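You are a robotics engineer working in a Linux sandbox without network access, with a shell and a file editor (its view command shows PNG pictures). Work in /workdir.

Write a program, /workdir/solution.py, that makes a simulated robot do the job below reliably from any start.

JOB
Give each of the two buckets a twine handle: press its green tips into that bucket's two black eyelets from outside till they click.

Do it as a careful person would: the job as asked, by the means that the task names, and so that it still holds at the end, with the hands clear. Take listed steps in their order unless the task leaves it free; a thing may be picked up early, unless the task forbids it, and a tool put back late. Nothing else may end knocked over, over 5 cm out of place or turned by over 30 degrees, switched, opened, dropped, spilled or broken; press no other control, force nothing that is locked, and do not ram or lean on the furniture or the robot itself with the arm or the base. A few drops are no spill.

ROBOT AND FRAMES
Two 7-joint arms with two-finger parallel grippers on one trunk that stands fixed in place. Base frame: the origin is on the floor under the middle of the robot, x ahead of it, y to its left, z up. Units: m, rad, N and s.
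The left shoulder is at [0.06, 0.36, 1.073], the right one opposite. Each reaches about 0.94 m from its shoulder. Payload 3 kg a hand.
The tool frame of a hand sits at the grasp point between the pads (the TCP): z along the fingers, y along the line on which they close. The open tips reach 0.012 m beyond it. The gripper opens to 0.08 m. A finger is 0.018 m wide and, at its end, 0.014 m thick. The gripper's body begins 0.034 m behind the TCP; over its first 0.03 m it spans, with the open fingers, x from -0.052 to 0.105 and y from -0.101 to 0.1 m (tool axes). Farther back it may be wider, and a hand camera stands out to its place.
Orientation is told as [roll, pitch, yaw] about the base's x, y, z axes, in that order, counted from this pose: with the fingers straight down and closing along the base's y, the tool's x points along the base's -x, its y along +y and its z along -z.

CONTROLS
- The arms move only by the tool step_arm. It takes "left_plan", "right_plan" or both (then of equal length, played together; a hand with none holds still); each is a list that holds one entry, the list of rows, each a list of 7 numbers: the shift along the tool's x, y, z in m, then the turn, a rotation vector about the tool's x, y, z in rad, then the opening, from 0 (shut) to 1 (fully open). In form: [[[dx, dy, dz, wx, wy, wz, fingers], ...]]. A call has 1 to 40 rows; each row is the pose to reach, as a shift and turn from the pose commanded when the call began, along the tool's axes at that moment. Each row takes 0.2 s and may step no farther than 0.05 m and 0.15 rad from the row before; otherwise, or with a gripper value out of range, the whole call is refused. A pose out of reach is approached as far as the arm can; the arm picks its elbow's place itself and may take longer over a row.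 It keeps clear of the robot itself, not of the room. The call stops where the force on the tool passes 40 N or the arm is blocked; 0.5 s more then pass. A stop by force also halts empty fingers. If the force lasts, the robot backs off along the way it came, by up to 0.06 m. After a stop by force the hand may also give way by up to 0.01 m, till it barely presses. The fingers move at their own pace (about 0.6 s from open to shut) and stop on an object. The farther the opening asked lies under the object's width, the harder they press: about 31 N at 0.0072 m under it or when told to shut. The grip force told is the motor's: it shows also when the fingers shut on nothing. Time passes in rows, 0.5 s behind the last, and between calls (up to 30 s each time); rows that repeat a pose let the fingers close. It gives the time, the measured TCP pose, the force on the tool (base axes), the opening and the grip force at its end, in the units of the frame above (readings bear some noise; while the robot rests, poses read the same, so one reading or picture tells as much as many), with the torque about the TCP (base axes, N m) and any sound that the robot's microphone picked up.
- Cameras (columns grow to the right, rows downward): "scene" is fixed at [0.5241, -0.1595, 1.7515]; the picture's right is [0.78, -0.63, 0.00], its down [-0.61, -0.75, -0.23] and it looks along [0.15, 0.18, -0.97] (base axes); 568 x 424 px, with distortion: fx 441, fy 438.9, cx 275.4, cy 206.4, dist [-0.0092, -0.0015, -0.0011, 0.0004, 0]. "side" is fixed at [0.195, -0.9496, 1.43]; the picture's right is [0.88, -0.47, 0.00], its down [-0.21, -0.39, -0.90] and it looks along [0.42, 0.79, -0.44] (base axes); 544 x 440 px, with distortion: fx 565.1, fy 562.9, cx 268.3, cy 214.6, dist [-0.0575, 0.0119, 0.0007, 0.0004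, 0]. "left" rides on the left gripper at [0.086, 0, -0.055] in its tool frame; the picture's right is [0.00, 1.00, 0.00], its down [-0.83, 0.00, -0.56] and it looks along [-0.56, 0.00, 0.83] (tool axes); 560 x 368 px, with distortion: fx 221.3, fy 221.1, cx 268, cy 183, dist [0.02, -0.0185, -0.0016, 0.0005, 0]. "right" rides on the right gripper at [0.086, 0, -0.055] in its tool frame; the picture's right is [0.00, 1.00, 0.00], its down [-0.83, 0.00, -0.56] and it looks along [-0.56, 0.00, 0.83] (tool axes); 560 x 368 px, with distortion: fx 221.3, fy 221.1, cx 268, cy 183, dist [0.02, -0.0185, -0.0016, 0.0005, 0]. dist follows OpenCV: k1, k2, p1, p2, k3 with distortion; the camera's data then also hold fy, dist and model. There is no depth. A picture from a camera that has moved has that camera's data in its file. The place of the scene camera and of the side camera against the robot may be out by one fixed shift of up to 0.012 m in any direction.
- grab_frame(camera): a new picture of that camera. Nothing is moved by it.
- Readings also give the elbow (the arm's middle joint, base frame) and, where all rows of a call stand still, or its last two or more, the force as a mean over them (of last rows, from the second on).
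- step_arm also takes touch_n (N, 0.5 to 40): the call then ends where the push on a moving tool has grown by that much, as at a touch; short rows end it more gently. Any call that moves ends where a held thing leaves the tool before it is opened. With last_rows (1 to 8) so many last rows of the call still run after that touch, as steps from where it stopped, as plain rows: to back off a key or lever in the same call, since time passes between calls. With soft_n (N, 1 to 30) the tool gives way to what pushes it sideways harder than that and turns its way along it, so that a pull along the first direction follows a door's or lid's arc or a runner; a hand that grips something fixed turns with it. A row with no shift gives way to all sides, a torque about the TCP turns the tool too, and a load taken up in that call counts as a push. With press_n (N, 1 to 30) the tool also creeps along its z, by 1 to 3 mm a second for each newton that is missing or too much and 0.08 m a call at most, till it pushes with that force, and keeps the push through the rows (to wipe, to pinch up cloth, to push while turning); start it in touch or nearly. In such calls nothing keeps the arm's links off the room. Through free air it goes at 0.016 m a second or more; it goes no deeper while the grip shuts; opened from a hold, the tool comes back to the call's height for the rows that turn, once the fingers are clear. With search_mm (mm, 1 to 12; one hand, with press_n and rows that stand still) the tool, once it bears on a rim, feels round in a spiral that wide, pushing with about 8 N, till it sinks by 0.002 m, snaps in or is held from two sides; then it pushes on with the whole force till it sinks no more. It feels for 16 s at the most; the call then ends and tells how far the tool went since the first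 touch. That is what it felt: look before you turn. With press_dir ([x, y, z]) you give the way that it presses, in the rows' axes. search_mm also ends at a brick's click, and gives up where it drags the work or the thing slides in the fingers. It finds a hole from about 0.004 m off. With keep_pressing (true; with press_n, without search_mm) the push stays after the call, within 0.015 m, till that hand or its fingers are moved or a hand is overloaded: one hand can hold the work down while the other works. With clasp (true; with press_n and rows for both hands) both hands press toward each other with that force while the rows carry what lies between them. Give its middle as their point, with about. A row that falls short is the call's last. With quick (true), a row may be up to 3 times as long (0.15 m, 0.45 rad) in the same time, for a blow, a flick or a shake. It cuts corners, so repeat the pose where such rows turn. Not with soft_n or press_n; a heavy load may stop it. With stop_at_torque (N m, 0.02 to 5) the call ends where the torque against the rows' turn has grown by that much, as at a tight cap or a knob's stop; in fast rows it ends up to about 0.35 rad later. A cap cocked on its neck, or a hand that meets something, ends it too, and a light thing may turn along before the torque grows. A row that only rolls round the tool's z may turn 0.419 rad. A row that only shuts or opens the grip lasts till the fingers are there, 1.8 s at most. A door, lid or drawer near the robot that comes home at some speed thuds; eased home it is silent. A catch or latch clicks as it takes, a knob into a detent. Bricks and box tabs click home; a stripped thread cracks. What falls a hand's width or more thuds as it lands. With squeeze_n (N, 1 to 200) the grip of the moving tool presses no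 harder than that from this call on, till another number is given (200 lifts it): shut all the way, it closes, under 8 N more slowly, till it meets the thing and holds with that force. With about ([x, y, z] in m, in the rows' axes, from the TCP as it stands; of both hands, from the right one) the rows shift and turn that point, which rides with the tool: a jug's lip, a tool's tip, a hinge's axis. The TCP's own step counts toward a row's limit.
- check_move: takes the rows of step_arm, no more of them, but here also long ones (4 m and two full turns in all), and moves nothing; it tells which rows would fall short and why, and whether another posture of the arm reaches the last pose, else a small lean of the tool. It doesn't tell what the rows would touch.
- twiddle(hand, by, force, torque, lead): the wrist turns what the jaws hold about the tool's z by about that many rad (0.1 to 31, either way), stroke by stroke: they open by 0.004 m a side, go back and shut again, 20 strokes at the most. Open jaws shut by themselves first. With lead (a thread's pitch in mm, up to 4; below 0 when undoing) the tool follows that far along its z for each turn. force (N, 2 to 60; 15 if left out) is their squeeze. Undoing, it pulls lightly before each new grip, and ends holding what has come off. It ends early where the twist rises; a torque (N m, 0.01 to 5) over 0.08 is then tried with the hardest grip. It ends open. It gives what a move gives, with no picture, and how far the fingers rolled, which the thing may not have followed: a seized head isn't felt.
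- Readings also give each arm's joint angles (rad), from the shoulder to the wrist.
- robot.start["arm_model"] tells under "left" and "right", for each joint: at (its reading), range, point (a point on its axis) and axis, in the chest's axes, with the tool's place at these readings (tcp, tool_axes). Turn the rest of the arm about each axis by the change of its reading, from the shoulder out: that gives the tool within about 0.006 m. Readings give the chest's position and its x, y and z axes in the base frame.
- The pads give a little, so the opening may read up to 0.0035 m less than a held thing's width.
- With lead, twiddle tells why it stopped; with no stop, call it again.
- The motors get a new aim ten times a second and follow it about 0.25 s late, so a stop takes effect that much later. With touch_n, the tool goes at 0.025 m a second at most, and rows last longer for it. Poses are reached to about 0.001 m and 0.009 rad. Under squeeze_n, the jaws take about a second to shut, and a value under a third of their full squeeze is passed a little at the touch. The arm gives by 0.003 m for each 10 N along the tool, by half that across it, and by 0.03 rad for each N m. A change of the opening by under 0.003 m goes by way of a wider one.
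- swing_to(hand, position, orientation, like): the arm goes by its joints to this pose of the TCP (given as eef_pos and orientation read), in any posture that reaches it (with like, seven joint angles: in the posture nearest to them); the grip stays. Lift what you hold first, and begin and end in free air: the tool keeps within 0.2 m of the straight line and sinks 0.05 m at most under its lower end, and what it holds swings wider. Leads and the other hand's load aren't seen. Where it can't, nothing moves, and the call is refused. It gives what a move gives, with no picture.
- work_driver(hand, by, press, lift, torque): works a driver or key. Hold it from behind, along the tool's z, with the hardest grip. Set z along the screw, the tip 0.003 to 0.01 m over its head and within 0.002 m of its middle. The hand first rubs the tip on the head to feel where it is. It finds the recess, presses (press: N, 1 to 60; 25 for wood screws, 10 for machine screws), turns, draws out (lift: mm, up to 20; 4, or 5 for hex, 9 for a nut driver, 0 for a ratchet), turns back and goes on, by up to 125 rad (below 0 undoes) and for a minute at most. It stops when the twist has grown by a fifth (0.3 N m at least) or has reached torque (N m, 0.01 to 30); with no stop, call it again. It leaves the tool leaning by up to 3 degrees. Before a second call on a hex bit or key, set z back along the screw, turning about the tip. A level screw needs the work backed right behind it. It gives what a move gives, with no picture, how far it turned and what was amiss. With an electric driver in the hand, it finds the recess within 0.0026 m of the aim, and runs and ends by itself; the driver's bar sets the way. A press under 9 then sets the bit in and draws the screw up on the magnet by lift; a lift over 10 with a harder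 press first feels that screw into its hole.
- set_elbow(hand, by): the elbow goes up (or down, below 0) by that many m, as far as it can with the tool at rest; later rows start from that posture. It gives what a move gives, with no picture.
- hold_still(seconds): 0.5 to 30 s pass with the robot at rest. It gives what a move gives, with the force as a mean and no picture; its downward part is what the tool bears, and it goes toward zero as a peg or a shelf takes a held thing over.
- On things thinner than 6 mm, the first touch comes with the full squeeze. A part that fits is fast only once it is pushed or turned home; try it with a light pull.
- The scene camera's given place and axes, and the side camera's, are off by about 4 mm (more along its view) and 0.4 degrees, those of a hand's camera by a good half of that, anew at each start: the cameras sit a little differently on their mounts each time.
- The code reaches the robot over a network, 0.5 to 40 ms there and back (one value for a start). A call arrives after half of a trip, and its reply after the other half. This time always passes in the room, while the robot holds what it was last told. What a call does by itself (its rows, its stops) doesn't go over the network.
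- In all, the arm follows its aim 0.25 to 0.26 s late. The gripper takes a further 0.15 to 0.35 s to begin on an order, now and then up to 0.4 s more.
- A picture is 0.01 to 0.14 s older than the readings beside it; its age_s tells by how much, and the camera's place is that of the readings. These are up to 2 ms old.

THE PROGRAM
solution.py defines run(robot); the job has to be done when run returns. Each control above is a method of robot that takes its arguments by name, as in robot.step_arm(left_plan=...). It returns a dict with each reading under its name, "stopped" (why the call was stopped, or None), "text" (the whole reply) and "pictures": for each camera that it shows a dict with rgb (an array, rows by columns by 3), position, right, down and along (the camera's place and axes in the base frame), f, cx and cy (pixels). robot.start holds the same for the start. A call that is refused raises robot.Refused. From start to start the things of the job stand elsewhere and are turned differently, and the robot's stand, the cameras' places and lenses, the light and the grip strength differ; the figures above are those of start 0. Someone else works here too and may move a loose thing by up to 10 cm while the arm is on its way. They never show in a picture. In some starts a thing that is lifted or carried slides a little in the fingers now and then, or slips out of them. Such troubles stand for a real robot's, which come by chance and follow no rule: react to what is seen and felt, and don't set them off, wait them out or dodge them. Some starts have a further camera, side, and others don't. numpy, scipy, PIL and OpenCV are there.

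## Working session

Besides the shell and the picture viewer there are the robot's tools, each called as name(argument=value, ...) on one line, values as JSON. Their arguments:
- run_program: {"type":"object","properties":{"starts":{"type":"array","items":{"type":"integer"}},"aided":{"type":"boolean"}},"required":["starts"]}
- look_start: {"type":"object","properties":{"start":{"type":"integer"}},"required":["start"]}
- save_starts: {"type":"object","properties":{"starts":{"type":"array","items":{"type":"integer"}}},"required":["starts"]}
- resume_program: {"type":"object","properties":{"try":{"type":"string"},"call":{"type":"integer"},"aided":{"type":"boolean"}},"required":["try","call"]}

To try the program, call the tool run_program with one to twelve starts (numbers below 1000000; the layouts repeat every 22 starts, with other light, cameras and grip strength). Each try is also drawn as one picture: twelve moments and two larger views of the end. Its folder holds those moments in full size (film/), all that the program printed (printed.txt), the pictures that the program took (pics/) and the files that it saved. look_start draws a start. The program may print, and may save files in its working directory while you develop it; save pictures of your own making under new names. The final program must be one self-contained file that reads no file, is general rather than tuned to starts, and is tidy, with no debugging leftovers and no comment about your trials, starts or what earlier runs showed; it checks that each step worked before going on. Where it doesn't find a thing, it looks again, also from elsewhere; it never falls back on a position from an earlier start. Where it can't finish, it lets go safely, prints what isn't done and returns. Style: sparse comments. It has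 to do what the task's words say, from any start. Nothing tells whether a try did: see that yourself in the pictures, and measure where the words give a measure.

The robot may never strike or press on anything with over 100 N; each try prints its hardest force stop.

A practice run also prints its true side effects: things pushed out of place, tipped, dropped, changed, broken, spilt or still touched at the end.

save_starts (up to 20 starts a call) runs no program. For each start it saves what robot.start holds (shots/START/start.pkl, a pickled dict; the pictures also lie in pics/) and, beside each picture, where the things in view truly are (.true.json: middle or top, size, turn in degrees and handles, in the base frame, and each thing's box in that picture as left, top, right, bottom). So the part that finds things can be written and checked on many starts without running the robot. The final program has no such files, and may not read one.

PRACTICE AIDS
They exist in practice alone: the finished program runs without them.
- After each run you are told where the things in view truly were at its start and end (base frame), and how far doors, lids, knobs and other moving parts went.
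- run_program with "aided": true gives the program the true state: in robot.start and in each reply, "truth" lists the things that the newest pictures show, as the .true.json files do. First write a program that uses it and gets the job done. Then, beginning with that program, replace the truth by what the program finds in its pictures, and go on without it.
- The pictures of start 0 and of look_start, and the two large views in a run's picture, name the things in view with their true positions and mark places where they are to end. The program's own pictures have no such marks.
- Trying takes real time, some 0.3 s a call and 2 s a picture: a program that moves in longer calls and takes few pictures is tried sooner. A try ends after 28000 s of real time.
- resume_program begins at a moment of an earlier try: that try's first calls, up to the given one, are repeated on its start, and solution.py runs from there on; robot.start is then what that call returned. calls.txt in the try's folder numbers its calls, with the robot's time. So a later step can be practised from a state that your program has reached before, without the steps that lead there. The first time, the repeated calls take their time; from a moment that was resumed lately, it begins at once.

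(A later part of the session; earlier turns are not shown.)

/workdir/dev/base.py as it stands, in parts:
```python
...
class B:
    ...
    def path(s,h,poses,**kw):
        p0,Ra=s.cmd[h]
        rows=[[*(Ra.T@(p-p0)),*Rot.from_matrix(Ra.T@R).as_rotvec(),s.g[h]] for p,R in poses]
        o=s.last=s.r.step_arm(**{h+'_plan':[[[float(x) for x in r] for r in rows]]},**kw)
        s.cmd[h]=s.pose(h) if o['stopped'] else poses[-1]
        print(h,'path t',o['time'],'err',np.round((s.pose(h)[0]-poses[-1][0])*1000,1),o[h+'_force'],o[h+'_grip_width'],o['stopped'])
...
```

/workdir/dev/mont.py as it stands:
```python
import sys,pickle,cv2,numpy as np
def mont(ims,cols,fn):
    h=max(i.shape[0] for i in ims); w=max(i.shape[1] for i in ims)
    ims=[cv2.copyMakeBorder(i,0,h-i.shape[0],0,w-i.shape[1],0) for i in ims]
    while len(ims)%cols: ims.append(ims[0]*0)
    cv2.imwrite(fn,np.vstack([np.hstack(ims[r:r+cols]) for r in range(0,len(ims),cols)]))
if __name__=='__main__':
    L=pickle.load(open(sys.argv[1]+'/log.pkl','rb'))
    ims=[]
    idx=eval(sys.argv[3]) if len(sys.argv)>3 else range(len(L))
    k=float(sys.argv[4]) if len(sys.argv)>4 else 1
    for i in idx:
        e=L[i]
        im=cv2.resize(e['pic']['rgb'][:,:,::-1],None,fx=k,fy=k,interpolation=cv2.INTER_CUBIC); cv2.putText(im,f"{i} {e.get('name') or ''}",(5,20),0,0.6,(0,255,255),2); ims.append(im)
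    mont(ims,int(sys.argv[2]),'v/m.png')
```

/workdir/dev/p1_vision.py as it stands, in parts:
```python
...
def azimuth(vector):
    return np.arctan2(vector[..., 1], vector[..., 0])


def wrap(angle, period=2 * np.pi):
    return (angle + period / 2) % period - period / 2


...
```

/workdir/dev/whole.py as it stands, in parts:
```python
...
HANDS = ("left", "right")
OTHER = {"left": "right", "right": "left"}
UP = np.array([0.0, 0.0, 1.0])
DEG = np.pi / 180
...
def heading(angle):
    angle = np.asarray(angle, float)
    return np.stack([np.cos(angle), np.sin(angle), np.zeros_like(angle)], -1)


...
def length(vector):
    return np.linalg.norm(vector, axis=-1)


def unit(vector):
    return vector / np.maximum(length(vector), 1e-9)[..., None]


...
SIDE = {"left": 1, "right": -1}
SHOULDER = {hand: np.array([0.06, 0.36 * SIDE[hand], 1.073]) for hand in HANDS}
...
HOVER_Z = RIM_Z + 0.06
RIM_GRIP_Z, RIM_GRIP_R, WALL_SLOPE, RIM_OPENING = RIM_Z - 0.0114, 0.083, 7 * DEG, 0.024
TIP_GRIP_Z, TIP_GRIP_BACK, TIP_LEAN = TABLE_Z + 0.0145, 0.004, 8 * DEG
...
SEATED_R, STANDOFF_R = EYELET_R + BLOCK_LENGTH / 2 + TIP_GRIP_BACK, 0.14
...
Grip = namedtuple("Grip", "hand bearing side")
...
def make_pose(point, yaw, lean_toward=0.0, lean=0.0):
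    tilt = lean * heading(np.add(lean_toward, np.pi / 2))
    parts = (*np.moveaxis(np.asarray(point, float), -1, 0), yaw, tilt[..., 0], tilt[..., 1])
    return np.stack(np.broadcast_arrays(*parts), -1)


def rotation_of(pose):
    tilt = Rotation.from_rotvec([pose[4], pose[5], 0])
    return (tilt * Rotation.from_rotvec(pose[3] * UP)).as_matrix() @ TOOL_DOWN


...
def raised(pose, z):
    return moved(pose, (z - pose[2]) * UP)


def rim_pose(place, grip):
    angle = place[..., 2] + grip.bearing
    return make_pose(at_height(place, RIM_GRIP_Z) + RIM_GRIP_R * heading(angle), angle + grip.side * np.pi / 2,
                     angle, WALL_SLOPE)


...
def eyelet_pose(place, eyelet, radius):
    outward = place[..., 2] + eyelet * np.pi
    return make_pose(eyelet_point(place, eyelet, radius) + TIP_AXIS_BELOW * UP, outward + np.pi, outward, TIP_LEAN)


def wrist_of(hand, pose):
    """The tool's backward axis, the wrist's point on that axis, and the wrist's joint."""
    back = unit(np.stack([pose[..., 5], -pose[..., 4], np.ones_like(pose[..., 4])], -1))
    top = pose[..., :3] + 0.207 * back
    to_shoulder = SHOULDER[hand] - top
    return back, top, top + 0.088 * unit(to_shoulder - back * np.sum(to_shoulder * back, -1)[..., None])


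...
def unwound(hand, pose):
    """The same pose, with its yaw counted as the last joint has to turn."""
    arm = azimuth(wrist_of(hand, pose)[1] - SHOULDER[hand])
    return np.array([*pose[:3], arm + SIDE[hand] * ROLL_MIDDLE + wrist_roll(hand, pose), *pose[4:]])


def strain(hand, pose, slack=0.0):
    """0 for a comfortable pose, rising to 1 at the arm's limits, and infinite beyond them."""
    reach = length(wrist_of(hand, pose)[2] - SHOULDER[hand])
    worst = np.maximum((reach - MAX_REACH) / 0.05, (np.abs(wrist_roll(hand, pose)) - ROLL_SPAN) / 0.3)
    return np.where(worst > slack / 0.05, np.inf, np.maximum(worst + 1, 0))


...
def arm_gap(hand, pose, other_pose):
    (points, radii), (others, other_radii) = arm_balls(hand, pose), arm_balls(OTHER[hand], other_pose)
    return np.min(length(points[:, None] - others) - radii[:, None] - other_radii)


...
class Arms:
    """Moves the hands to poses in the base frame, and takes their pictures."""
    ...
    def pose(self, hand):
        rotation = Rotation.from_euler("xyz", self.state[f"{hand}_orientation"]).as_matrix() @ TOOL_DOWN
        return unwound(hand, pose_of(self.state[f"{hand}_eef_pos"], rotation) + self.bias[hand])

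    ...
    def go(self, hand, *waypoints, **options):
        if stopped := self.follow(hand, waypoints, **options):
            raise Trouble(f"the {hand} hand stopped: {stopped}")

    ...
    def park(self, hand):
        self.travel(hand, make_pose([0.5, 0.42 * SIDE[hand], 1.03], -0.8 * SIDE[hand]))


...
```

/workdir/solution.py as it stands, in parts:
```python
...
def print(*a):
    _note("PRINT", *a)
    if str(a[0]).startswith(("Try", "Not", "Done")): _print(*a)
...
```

View /workdir/runs/008_start4/film.png

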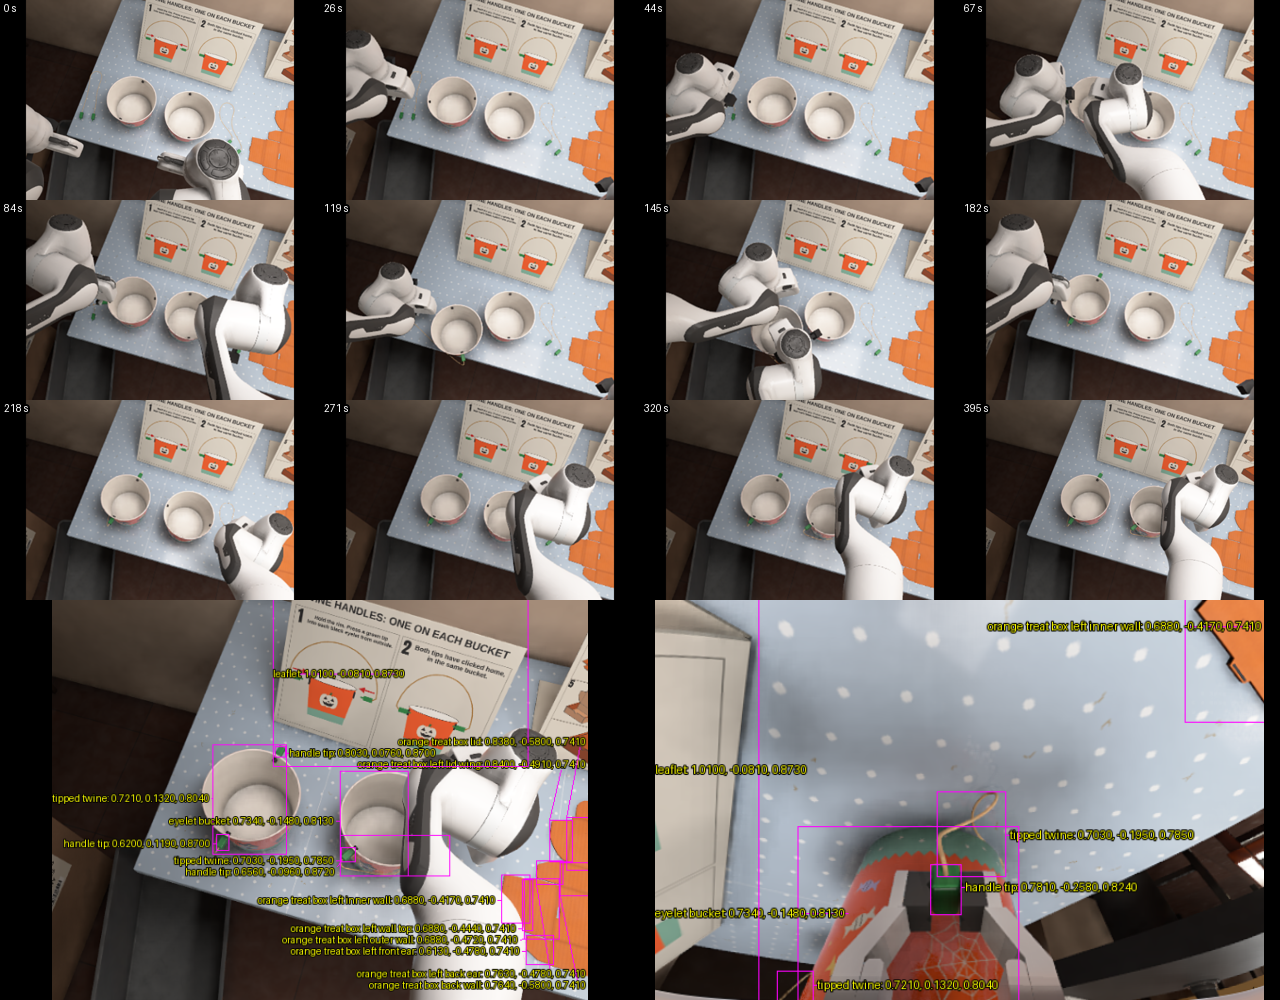

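```bash
cd /workdir && sed -n '266,296p' runs/008_start4/trace.txt | cut -c1-200 | grep -v " 1 rows"; python3 dev/mont.py runs/008_start4 3 "[30,32,33,36,38,39]" 0.85
```

```text
  [177] pic 30 right
    obs B[  0.7103   0.0977 -15.0669] B[ 0.7089 -0.1318 80.0462] T(0.6853,-0.3098,147,e2.93)
> fit_tip right
PLAN from [ 0.709 -0.132 80.046] (np.float64(3.8), array([ 0.685, -0.31 ,  0.746]), 0, ['right@-160/-1->(0.709,-0.116,-60)'], 'left@162/-1->(0.709,-0.116,-60)')
>> move_bucket right
  [178] t265.6 left 9 rows [0.501, 0.421, 1.028] [  0   0 -46] F [-0.5, 0.4, 1.0] w 0.0802   
>>> make_stroke right
>>>> grip_bucket right
  [179] t270.9 right 24 rows [0.6953, -0.2214, 0.9656] [  0  -7 134] F [0.8, 0.0, 1.0] w 0.0241   
  [180] t273.4 right 10 rows [0.723, -0.2124, 0.942] [  -7    0 -170] F [0.3, 0.2, -0.2] w 0.0241   
  [181] pic 31 right
    obs B[ 0.7102 -0.1332 79.464 ] T(0.6867,-0.3101,146,e3.31)
  [182] t274.5 right 2 rows [0.7232, -0.2181, 0.9069] [  -7    0 -171] F [-0.5, -0.6, 0.4] w 0.0241   
  [183] t276.4 right 2 rows [0.7248, -0.2167, 0.8712] [  -7    0 -171] F [-0.7, -0.1, 0.2] w 0.0241 {'touch_n': 4}  
  [186] t283.7 right 24 rows [0.626, -0.1318, 0.8721] [-7  0 98] F [0.2, -0.3, -0.7] w 0.0005   
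  [187] t286.8 right 13 rows [0.6462, -0.0634, 0.8726] [-7  0 50] F [-0.2, 0.9, 0.0] w 0.0005   
>>> let_go right
  [189] t289.4 right 4 rows [0.6454, -0.062, 0.9422] [-7  0 50] F [0.5, 0.4, -0.3] w 0.0243   
>> take_tip right
  [190] t293.4 right 17 rows [0.6888, -0.3136, 0.9419] [  0  -8 145] F [0.2, 0.4, -0.6] w 0.0284   
  [191] pic 32 right
    obs B[  0.7099  -0.117  -59.9146] T(0.6866,-0.3110,147,e4.20)
  [193] t301.1 right 6 rows [0.6905, -0.3158, 0.7847] [  0  -8 146] F [-0.6, 0.7, 0.0] w 0.0284 {'touch_n': 5}  
  [194] pic 33 right
```

View /workdir/v/m.png

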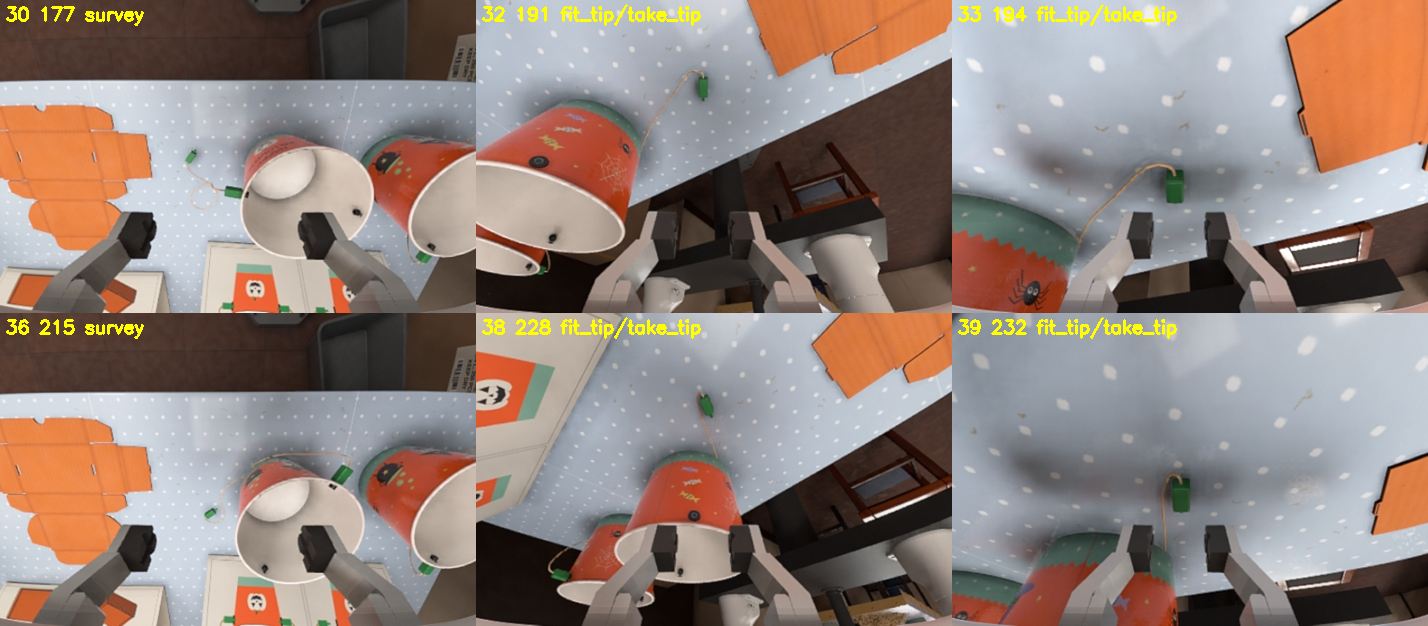

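```bash
cd /workdir && cat dev/whole.py > solution.py && cat >> solution.py <<'EOF'

def run(robot):
    np.set_printoptions(suppress=True,precision=3)
    a=Arms(robot); print(list(robot.start.keys()))
    def check(hand,goal):
        here=a.pose(hand);frame=rotation_of(here)
        poses=np.linspace(here,unwound(hand,goal),4)[1:]
        rows=[[*(p-here)[:3]@frame,*Rotation.from_matrix(frame.T@rotation_of(p)).as_rotvec(),0.3] for p in poses]
        o=robot.check_move(**{hand+'_plan':[np.round(rows,6).tolist()]})
        print(goal,'gap',round(arm_gap(hand,goal,a.pose(OTHER[hand])),3),'strain',strain(hand,goal),[k for k in o if k not in('text','pictures','stopped')],o['text'][:420])
    g=Grip('left',162*DEG,-1);p=rim_pose(np.array([0.7254,-0.1352,-39.65*DEG]),g)
    check('left',raised(p,HOVER_Z));check('left',p);check('left',raised(p,1.0))
    print(a.state['left_joint angles'],a.state['right_joint angles'],a.state['left_elbow'],a.state['right_elbow'])
EOF
```

```text
(no output)
```

resume_program(try="runs/008_start4", call=203)

```text
start 4: the program ran to its end; ended at 315 s after 3 calls; force stops 0; side effects: handle tipa is still touched; picture: runs/009_start4/film.png
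truly, at the start (base frame, m): tipped twine middle [0.744, 0.264, 0.742]; handle tip middle [0.638, 0.222, 0.746], turned 9.0 degrees; handle tip middle [0.63, 0.27, 0.746], turned 9.0 degrees; tipped twine middle [0.764, -0.301, 0.742]; handle tip middle [0.683, -0.307, 0.746], turned -34.0 degrees; handle tip middle [0.656, -0.347, 0.746], turned -34.0 degrees; eyelet bucket middle [0.71, -0.135, 0.812], turned 147.0 degrees; eyelet bucket middle [0.71, 0.075, 0.812], turned 123.0 degrees; orange treat box left inner wall middle [0.688, -0.417, 0.741], turned to 0.0 degrees (shut 90.0, open 0.0); orange treat box left front ear middle [0.613, -0.478, 0.741], turned to -0.0 degrees (shut 90.0, open 0.0); orange treat box left wall top middle [0.688, -0.444, 0.741], turned to -0.0 degrees (shut 90.0, open 0.0)
truly, at the end (base frame, m): tipped twine middle [0.721, 0.132, 0.804]; handle tip middle [0.803, 0.076, 0.87], turned -161.0 degrees; handle tip middle [0.62, 0.119, 0.87], turned -27.0 degrees; tipped twine middle [0.689, -0.168, 0.801]; handle tip middle [0.776, -0.232, 0.869], turned -105.0 degrees; handle tip middle [0.652, -0.077, 0.87], turned -88.0 degrees; eyelet bucket middle [0.725, -0.137, 0.813], turned 96.0 degrees; eyelet bucket middle [0.711, 0.097, 0.812], turned 122.0 degrees; orange treat box left inner wall middle [0.688, -0.417, 0.741], turned to 0.0 degrees (shut 90.0, open 0.0); orange treat box left wall top middle [0.688, -0.444, 0.741], turned to -0.0 degrees (shut 90.0, open 0.0); orange treat box left back ear middle [0.763, -0.478, 0.741], turned to 0.0 degrees (shut 90.0, open 0.0); leaflet middle [1.01, -0.081, 0.873], turned -94.0 degrees; orange treat box left outer wall middle [0.688, -0.472, 0.741], turned to -0.0 degrees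 (shut 90.0, open 0.0); orange treat box left lid wing middle [0.84, -0.491, 0.741], turned to 0.0 degrees (shut 90.0, open 0.0); orange treat box left front ear middle [0.613, -0.478, 0.741], turned to -0.0 degrees (shut 90.0, open 0.0); orange treat box back wall middle [0.764, -0.58, 0.741], turned to -0.0 degrees (shut 90.0, open 0.0)
truly, parts that move: orange treat box left inner wall turns from 90 (shut) to 0 (open) degrees: 0 at the start, 0 to 0 on the way, 0 at the end; orange treat box left front ear turns from 90 (shut) to 0 (open) degrees: -0 at the start, -0 to -0 on the way, -0 at the end; orange treat box left wall top turns from 90 (shut) to 0 (open) degrees: -0 at the start, -0 to -0 on the way, -0 at the end; orange treat box left outer wall turns from 90 (shut) to 0 (open) degrees: -0 at the start, -0 to -0 on the way, -0 at the end; orange treat box left back ear turns from 90 (shut) to 0 (open) degrees: 0 at the start, 0 to 0 on the way, 0 at the end; orange treat box left lid wing turns from 90 (shut) to 0 (open) degrees: 0 at the start, 0 to 0 on the way, 0 at the end; orange treat box front wall turns from 90 (shut) to 0 (open) degrees: 0 at the start, 0 to 0 on the way, 0 at the end; orange treat box right front ear turns from 90 (shut) to 0 (open) degrees: -0 at the start, -0 to -0 on the way, -0 at the end
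['stopped', 'text', 'time', 'left_eef_pos', 'left_orientation', 'left_force', 'left_torque', 'left_grip_width', 'left_finger_force', 'left_joint angles', 'left_elbow', 'right_eef_pos', 'right_orientation', 'right_force', 'right_torque', 'right_grip_width', 'right_finger_force', 'right_joint angles', 'right_elbow', "left joints allow a turn about the tool's z of", 'chest position', 'chest axes', 'pictures', 'arm_model']
[ 0.681 -0.065  0.942  0.565 -0.103 -0.065] gap 0.069 strain 0.0 ['left hand would fall short'] left hand would fall short: row 1, 2, 3 (row 1: the arm would meet the other arm; short by 0.01 m and 0.122 rad; no clear posture reaches the last pose from here; it does with the tool turned by [-0.227, -0.14, 0.0] rad about the base axes)
[ 0.681 -0.065  0.871  0.565 -0.103 -0.065] gap 0.06 strain 0.0 ['every row is in reach'] every row is in reach
[ 0.681 -0.065  1.     0.565 -0.103 -0.065] gap 0.059 strain 0.1141973562170353 ['left hand would fall short'] left hand would fall short: row 1, 2, 3 (row 1: the arm would meet the other arm; short by 0.02 m and 0.122 rad; no clear posture reaches the last pose from here; it does with the tool turned by [-0.436, -0.279, 0.0] rad about the base axes)
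[0.478, 0.709, 0.086, 1.372, 0.044, 0.984, 0.735] [0.483, 0.881, -0.489, 1.319, 0.553, 1.122, -2.224] [0.2936, 0.2301, 1.2568] [0.3353, -0.2599, 1.2187]
```

```bash
cd /workdir && cat dev/whole.py > solution.py && cat >> solution.py <<'EOF'

def run(robot):
    import re,pickle
    a=Arms(robot); rng=np.random.default_rng(0); out=[]
    a.park('left'); a.park('right')
    for x,y,yaw in [(0.68,-0.22,20),(0.66,-0.25,60),(0.68,-0.25,100),(0.70,-0.22,140),(0.66,-0.25,180),(0.6,-0.15,180),(0.6,-0.15,60)]:
        a.go('right',make_pose([x,y,1.0],yaw*DEG,yaw*DEG+np.pi,TIP_LEAN)); other=a.pose('right')
        n=0
        while n<40:
            az=rng.uniform(30,170)*DEG; dz=rng.choice([-0.007,0.03,0.064,0.116,0.19]) 
            out_dir=az+rng.uniform(-50,50)*DEG; side=rng.choice([-1,1])
            poses=np.array([unwound('left',make_pose(other[:3]+r*heading(az)+dz*UP,out_dir+side*np.pi/2,out_dir,WALL_SLOPE)) for r in np.linspace(0.36,0.094,39)])
            if not (strain('left',poses)<0.8).all(): continue
            n+=1
            here=a.pose('left');frame=rotation_of(here)
            allp=np.vstack([(here+poses[0])/2,poses])
            rows=[[*(p-here)[:3]@frame,*Rotation.from_matrix(frame.T@rotation_of(p)).as_rotvec(),0.3] for p in allp]
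            try: t=robot.check_move(left_plan=[np.round(rows,6).tolist()])['text']
            except robot.Refused as e: t='refused '+str(e)
            out.append((other,allp,t,a.state['right_elbow']))
    pickle.dump(out,open('gaps.pkl','wb'))
EOF
```

```text
(no output)
```

run_program(starts=[4], aided=true)

```text
start 4: the program ran to its end; ended at 32 s after 289 calls; force stops 0; side effects: none; picture: runs/010_start4/film.png
truly, at the start (base frame, m): tipped twine middle [0.744, 0.264, 0.742]; handle tip middle [0.638, 0.222, 0.746], turned 9.0 degrees; handle tip middle [0.63, 0.27, 0.746], turned 9.0 degrees; tipped twine middle [0.764, -0.301, 0.742]; handle tip middle [0.683, -0.307, 0.746], turned -34.0 degrees; handle tip middle [0.656, -0.347, 0.746], turned -34.0 degrees; eyelet bucket middle [0.71, -0.135, 0.812], turned 147.0 degrees; eyelet bucket middle [0.71, 0.075, 0.812], turned 123.0 degrees; orange treat box left inner wall middle [0.688, -0.417, 0.741], turned to 0.0 degrees (shut 90.0, open 0.0); orange treat box left front ear middle [0.613, -0.478, 0.741], turned to -0.0 degrees (shut 90.0, open 0.0); orange treat box left wall top middle [0.688, -0.444, 0.741], turned to -0.0 degrees (shut 90.0, open 0.0)
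truly, at the end (base frame, m): tipped twine middle [0.744, 0.264, 0.742]; handle tip middle [0.638, 0.222, 0.746], turned 9.0 degrees; handle tip middle [0.63, 0.27, 0.746], turned 9.0 degrees; tipped twine middle [0.764, -0.301, 0.742]; handle tip middle [0.683, -0.307, 0.746], turned -34.0 degrees; handle tip middle [0.656, -0.347, 0.746], turned -34.0 degrees; eyelet bucket middle [0.71, -0.135, 0.812], turned 147.0 degrees; eyelet bucket middle [0.71, 0.075, 0.812], turned 123.0 degrees; orange treat box left inner wall middle [0.688, -0.417, 0.741], turned to 0.0 degrees (shut 90.0, open 0.0); orange treat box left wall top middle [0.688, -0.444, 0.741], turned to -0.0 degrees (shut 90.0, open 0.0); orange treat box left front ear middle [0.613, -0.478, 0.741], turned to -0.0 degrees (shut 90.0, open 0.0); orange treat box left outer wall middle [0.688, -0.472, 0.741], turned to -0.0 degrees (shut 90.0, open 0.0); leaflet middle [1.01, -0.081, 0.873], turned -94.0 degrees; orange treat box left back ear middle [0.763, -0.478, 0.741], turned to 0.0 degrees (shut 90.0, open 0.0)
truly, parts that move: orange treat box left inner wall turns from 90 (shut) to 0 (open) degrees: 0 at the start, 0 to 0 on the way, 0 at the end; orange treat box left front ear turns from 90 (shut) to 0 (open) degrees: -0 at the start, -0 to -0 on the way, -0 at the end; orange treat box left wall top turns from 90 (shut) to 0 (open) degrees: -0 at the start, -0 to -0 on the way, -0 at the end; orange treat box left outer wall turns from 90 (shut) to 0 (open) degrees: -0 at the start, -0 to -0 on the way, -0 at the end; orange treat box front wall turns from 90 (shut) to 0 (open) degrees: 0 at the start, 0 to 0 on the way, 0 at the end; orange treat box left back ear turns from 90 (shut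) to 0 (open) degrees: 0 at the start, 0 to 0 on the way, 0 at the end; orange treat box right front ear turns from 90 (shut) to 0 (open) degrees: -0 at the start, -0 to -0 on the way, -0 at the end; orange treat box back wall turns from 90 (shut) to 0 (open) degrees: -0 at the start, -0 to -0 on the way, -0 at the end
```

```bash
cd /workdir && cat > dev/t7.py <<'EOF'
import sys,pickle,re;sys.path.insert(0,'dev')
from whole import *
np.set_printoptions(suppress=True,precision=4)
G=pickle.load(open('runs/010_start4/gaps.pkl','rb'))
data=[];odd=0
for other,allp,t,el in G:
    m=re.search(r'\(row (\d+): ([^;]*)',t)
    if not m or 'other arm' not in m.group(2) or int(m.group(1))<3:
        odd+=1
        if odd<4: print(t[:200])
        continue
    k=int(m.group(1))-1
    data.append(((allp[k]+allp[k-1])/2,other))
print(len(data),odd)
old=np.array([arm_gap('left',p,o) for p,o in data]);print('old',np.percentile(old,[0,5,25,50,75,95,100]))
def geo(hand,pose):
    back, top, wrist = wrist_of(hand, pose)
    behind, across = rotation_of(pose)[:, :2].T
    line = wrist - SHOULDER[hand]
    span = min(length(line), 0.715)
    along = (0.327 ** 2 - 0.393 ** 2 + span ** 2) / (2 * span)
    elbow = SHOULDER[hand] + along * unit(line) + (np.sqrt(0.327 ** 2 - along ** 2) + 0.02) * UP
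    return pose[:3],back,behind,across,top,wrist,elbow
A=[np.array(x) for x in zip(*[geo('left',p) for p,o in data])];B=[np.array(x) for x in zip(*[geo('right',o) for p,o in data])]
def balls(g,v):
    p,back,behind,across,top,wrist,elbow=g
    body=p+v[0]*back
    parts=[(body-v[1]*across,body+v[1]*across,7,v[2]),(p+v[3]*back,p+v[3]*back+v[4]*behind,4,v[5]),(p+v[6]*back,top+v[7]*back,6,v[8]),(top,wrist,3,v[9]),(wrist,elbow,9,v[10])]
    return np.concatenate([np.linspace(a,b,c,axis=1) for a,b,c,_ in parts],1),np.concatenate([np.full(c,r) for *_,c,r in parts])
def gaps(v):
    (P,r),(Q,s)=balls(A,v),balls(B,v)
    return (length(P[:,:,None]-Q[:,None])-r[:,None]-s).min((1,2))
from scipy.optimize import least_squares
best=None
for seed in range(6):
    v0=np.array([.065,.07,.055,.065,.085,.045,.115,.04,.07,.07,.07])+np.random.default_rng(seed).normal(0,.01,11)
    r=least_squares(gaps,v0,loss='soft_l1',f_scale=0.005)
    print(r.x,round(r.cost*1e3,2),np.percentile(gaps(r.x),[0,5,25,75,95,100]))
EOF
python3 dev/t7.py
```

```text
left hand would fall short: row 32, 33, 34, 35, 36, 37, 38, 39, 40 (row 32: joint 1 at its end (1 is at the shoulder); short by 0.009 m and 0.0 rad; no clear posture reaches the last pose from here; i
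every row is in reach
every row is in reach
270 10
old [-0.0689 -0.0264 -0.0005  0.0205  0.0395  0.0635  0.0703]
[0.067  0.081  0.0231 0.0595 0.0779 0.0243 0.1316 0.0401 0.0093 0.0306
 0.119 ] 8.95 [-0.0396 -0.0255 -0.0078  0.0072  0.0177  0.0285]
[ 0.0673  0.155   0.0058 -0.0426  0.1134  0.0421  0.1738  0.043   0.0272
  0.0858  0.0508] 9.87 [-0.077  -0.0331 -0.0066  0.0045  0.0183  0.0425]
[ 0.0662  0.0931  0.0152  0.0113  0.1097  0.001   0.0926  0.0291 -0.0029
  0.0323  0.1191] 9.16 [-0.0348 -0.0239 -0.0085  0.0077  0.0205  0.0337]
[ 0.0672  0.1609  0.0019  0.0401  0.0981 -0.0313  0.0629  0.0391  0.0213
  0.0861  0.0506] 10.06 [-0.0696 -0.0322 -0.0062  0.005   0.0206  0.042 ]
[ 0.0907  0.2862 -0.0283  0.0595  0.1007  0.0462 -0.0427  0.173   0.0583
  0.0855  0.0548] 9.2 [-0.0455 -0.0253 -0.0048  0.0053  0.0314  0.0432]
[ 0.0687  0.1664 -0.0018  0.05    0.1614  0.0349  2.5559 -2.0848 -0.0459
  0.0858  0.0509] 9.76 [-0.0615 -0.0309 -0.0066  0.0051  0.0208  0.0434]
```

```bash
cd /workdir
cat > dev/t8.py <<'EOF'
exec(open('dev/t7.py').read().split('def geo')[0])
import collections
D=collections.defaultdict(list)
for (p,o),g in zip(data,old):
    d=p[:3]-o[:3]
    D[(round(d[2],2))].append((round(azimuth(d)/DEG),round(length(d[:2])*1000),round(g*1000),round(wrap(p[3]-azimuth(d),np.pi)/DEG),round(o[3]/DEG)))
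for k in sorted(D):
    a=np.array(D[k]);print('dz',k)
    for lo in range(30,170,35):
        m=(a[:,0]>=lo)&(a[:,0]<lo+35); print('   az',lo,' '.join(f"{r}({g})" for _,r,g,*_ in a[m][:14]))
print([ (np.round(o[:3],2),el) for o,_,_,el in G[::40]])
EOF
python3 dev/t8.py | tail -28
```

```text
270 10
old [-0.0689 -0.0264 -0.0005  0.0205  0.0395  0.0635  0.0703]
dz -0.01
   az 30 
   az 65 97(-26) 126(-56) 118(-63)
   az 100 111(-52) 146(-23) 132(-13) 97(-37) 118(-15) 139(16) 98(-34) 182(35) 132(-3) 126(-14) 118(-18) 111(-21) 139(-18) 154(-26)
   az 135 230(40) 188(16) 195(14) 195(20) 216(41) 202(27) 188(18) 202(24) 168(-29) 175(-4) 167(45) 182(28) 195(14) 174(4)
dz 0.03
   az 30 98(-29) 104(-25)
   az 65 118(-30) 98(-20)
   az 100 111(-27) 210(22) 160(-19) 182(0) 231(61) 188(21) 112(-22) 223(47) 223(37) 210(38) 167(15) 139(9) 174(6) 118(-17)
   az 135 238(32) 286(21) 252(66) 223(34) 258(58) 286(19) 265(28) 238(40) 252(66) 258(58) 209(21) 216(29) 230(34) 210(38)
dz 0.06
   az 30 
   az 65 125(-11) 125(-7) 111(-16) 111(-12)
   az 100 132(-15) 175(16) 160(17) 216(62) 146(10) 195(46) 224(61) 175(52) 196(65) 216(65) 216(64) 210(60) 196(48) 188(28)
   az 135 279(23) 279(47) 252(50) 244(58) 245(46) 244(70) 223(48) 216(53) 210(56) 203(70) 210(62) 216(61) 216(40) 216(58)
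dz 0.12
   az 30 
   az 65 132(-19) 132(-16) 132(-19) 111(-17) 118(-12)
   az 100 195(51) 174(29) 167(47) 153(27) 160(35) 195(64) 210(66)
   az 135 238(61) 195(58) 230(42) 223(62) 230(4) 210(47) 259(61) 258(60) 252(63)
dz 0.19
   az 30 
   az 65 139(-7) 139(-6) 132(-11)
   az 100 202(63) 202(64) 167(50) 202(67) 216(55) 182(52) 160(47) 210(64) 111(-12) 132(26) 104(-15)
   az 135 244(67)
[(array([ 0.68, -0.22,  0.99]), [0.2187, -0.3161, 1.3532]), (array([ 0.66, -0.25,  1.  ]), [0.2041, -0.3356, 1.3656]), (array([ 0.68, -0.25,  1.  ]), [0.2354, -0.3396, 1.3466]), (array([ 0.7 , -0.22,  1.  ]), [0.2673, -0.3363, 1.3231]), (array([ 0.66, -0.25,  1.  ]), [0.2383, -0.3459, 1.3466]), (array([ 0.6 , -0.15,  1.  ]), [0.2111, -0.3233, 1.3586]), (array([ 0.6 , -0.15,  1.  ]), [0.1744, -0.3241, 1.378])]
```

```bash
cd /workdir && cat dev/whole.py > solution.py && cat >> solution.py <<'EOF'

def run(robot):
    import pickle
    a=Arms(robot); rng=np.random.default_rng(0); out=[]; two=[]
    a.park('left'); a.park('right')
    def rows(hand,poses):
        here=a.pose(hand);frame=rotation_of(here)
        return [np.round([[*(p-here)[:3]@frame,*Rotation.from_matrix(frame.T@rotation_of(p)).as_rotvec(),0.3] for p in poses],6).tolist()]
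    def way(hand,pose):
        return list(np.linspace(a.pose(hand),raised(pose,max(HOVER_Z,pose[2])),5)[1:])+[pose]
    while len(out)<450:
        hand=HANDS[len(out)%2]
        p=unwound(hand,make_pose([rng.uniform(.52,.88),rng.uniform(-.28,.42)*SIDE[hand],rng.choice([.755,.871,.942])],rng.uniform(-np.pi,np.pi),rng.uniform(-np.pi,np.pi),7.5*DEG))
        if not np.isfinite(strain(hand,p,0.02)) or (strain(hand,p)==0 and rng.random()<0.5): continue
        out.append((hand,p,robot.check_move(**{hand+'_plan':rows(hand,way(hand,p))})['text']))
    while len(two)<200:
        hand=HANDS[len(two)%2]; facing=rng.choice([20,30,40,50,60,90,120,140,160,180])*DEG*SIDE[hand]
        place=np.array([rng.uniform(.61,.76),rng.uniform(-.05,.18)*SIDE[hand],facing])
        g=Grip(OTHER[hand],np.pi+rng.choice([-30,-18,18,30])*DEG,rng.choice([-1,1]))
        h=unwound(g.hand,rim_pose(place,g)); s=[unwound(hand,eyelet_pose(place,0,r)) for r in (0.2,0.14,0.12,SEATED_R,0.09,0.08)]
        if not(np.isfinite(strain(g.hand,h)) and np.isfinite(strain(hand,s[1])) and np.isfinite(strain(hand,s[0]))): continue
        A=way(hand,s[0])+s[1:]; B=way(g.hand,h)+[h]*5
        two.append((hand,place,g,h,s,robot.check_move(**{hand+'_plan':rows(hand,A),g.hand+'_plan':rows(g.hand,B)})['text']))
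    pickle.dump((out,[(a_,b,tuple(c),d,e,f) for a_,b,c,d,e,f in two]),open('gaps.pkl','wb'))
EOF
```

```text
(no output)
```

run_program(starts=[4], aided=true)

```text
start 4: the program ran to its end; ended at 15 s after 652 calls; force stops 0; side effects: none; picture: runs/011_start4/film.png
truly, at the start (base frame, m): tipped twine middle [0.744, 0.264, 0.742]; handle tip middle [0.638, 0.222, 0.746], turned 9.0 degrees; handle tip middle [0.63, 0.27, 0.746], turned 9.0 degrees; tipped twine middle [0.764, -0.301, 0.742]; handle tip middle [0.683, -0.307, 0.746], turned -34.0 degrees; handle tip middle [0.656, -0.347, 0.746], turned -34.0 degrees; eyelet bucket middle [0.71, -0.135, 0.812], turned 147.0 degrees; eyelet bucket middle [0.71, 0.075, 0.812], turned 123.0 degrees; orange treat box left inner wall middle [0.688, -0.417, 0.741], turned to 0.0 degrees (shut 90.0, open 0.0); orange treat box left front ear middle [0.613, -0.478, 0.741], turned to -0.0 degrees (shut 90.0, open 0.0); orange treat box left wall top middle [0.688, -0.444, 0.741], turned to -0.0 degrees (shut 90.0, open 0.0)
truly, at the end (base frame, m): tipped twine middle [0.744, 0.264, 0.742]; handle tip middle [0.638, 0.222, 0.746], turned 9.0 degrees; handle tip middle [0.63, 0.27, 0.746], turned 9.0 degrees; tipped twine middle [0.764, -0.301, 0.742]; handle tip middle [0.683, -0.307, 0.746], turned -34.0 degrees; handle tip middle [0.656, -0.347, 0.746], turned -34.0 degrees; orange treat box left front ear middle [0.613, -0.478, 0.741], turned to -0.0 degrees (shut 90.0, open 0.0); orange treat box left inner wall middle [0.688, -0.417, 0.741], turned to 0.0 degrees (shut 90.0, open 0.0); orange treat box left wall top middle [0.688, -0.444, 0.741], turned to -0.0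 degrees (shut 90.0, open 0.0); orange treat box left outer wall middle [0.688, -0.472, 0.741], turned to -0.0 degrees (shut 90.0, open 0.0); orange treat box front wall middle [0.612, -0.58, 0.741], turned to 0.0 degrees (shut 90.0, open 0.0); orange treat box middle [0.688, -0.58, 0.741], turned -90.0 degrees; orange treat box left back ear middle [0.763, -0.478, 0.741], turned to 0.0 degrees (shut 90.0, open 0.0); orange treat box right front ear middle [0.613, -0.682, 0.741], turned to -0.0 degrees (shut 90.0, open 0.0); eyelet bucket middle [0.71, -0.135, 0.812], turned 147.0 degrees; orange treat box back wall middle [0.764, -0.58, 0.741], turned to -0.0 degrees (shut 90.0, open 0.0)
truly, parts that move: orange treat box left inner wall turns from 90 (shut) to 0 (open) degrees: 0 at the start, 0 to 0 on the way, 0 at the end; orange treat box left front ear turns from 90 (shut) to 0 (open) degrees: -0 at the start, -0 to -0 on the way, -0 at the end; orange treat box left wall top turns from 90 (shut) to 0 (open) degrees: -0 at the start, -0 to -0 on the way, -0 at the end; orange treat box left outer wall turns from 90 (shut) to 0 (open) degrees: -0 at the start, -0 to -0 on the way, -0 at the end; orange treat box front wall turns from 90 (shut) to 0 (open) degrees: 0 at the start, 0 to 0 on the way, 0 at the end; orange treat box left back ear turns from 90 (shut) to 0 (open) degrees: 0 at the start, 0 to 0 on the way, 0 at the end; orange treat box right front ear turns from 90 (shut) to 0 (open) degrees: -0 at the start, -0 to -0 on the way, -0 at the end; orange treat box back wall turns from 90 (shut) to 0 (open) degrees: -0 at the start, -0 to -0 on the way, -0 at the end
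```

```bash
cd /workdir && ls && wc -l dev/*.py && cat dev/build.sh
```

```text
dev
pics
runs
shots
solution.py
start0
v
    75 dev/base.py
     8 dev/crop.py
    18 dev/e1.py
    22 dev/e2.py
    26 dev/e3.py
    16 dev/e4.py
    15 dev/mont.py
   508 dev/p1_vision.py
   292 dev/p2_plan.py
    94 dev/p3_arms.py
   336 dev/p4_job.py
    25 dev/t1.py
    29 dev/t2.py
    31 dev/t3.py
    15 dev/t4.py
    25 dev/t5.py
     8 dev/t6.py
    38 dev/t7.py
    11 dev/t8.py
    64 dev/tail.py
  1230 dev/whole.py
  2886 total
#!/bin/sh
cd /workdir
cat dev/p1_vision.py dev/p2_plan.py dev/p3_arms.py dev/p4_job.py > dev/whole.py
if [ "$1" = final ]; then cp dev/whole.py solution.py; else cat dev/whole.py dev/tail.py > solution.py; fi
python3 -c "import ast;ast.parse(open('solution.py').read())" && python3 -c "import solution" && echo built
```

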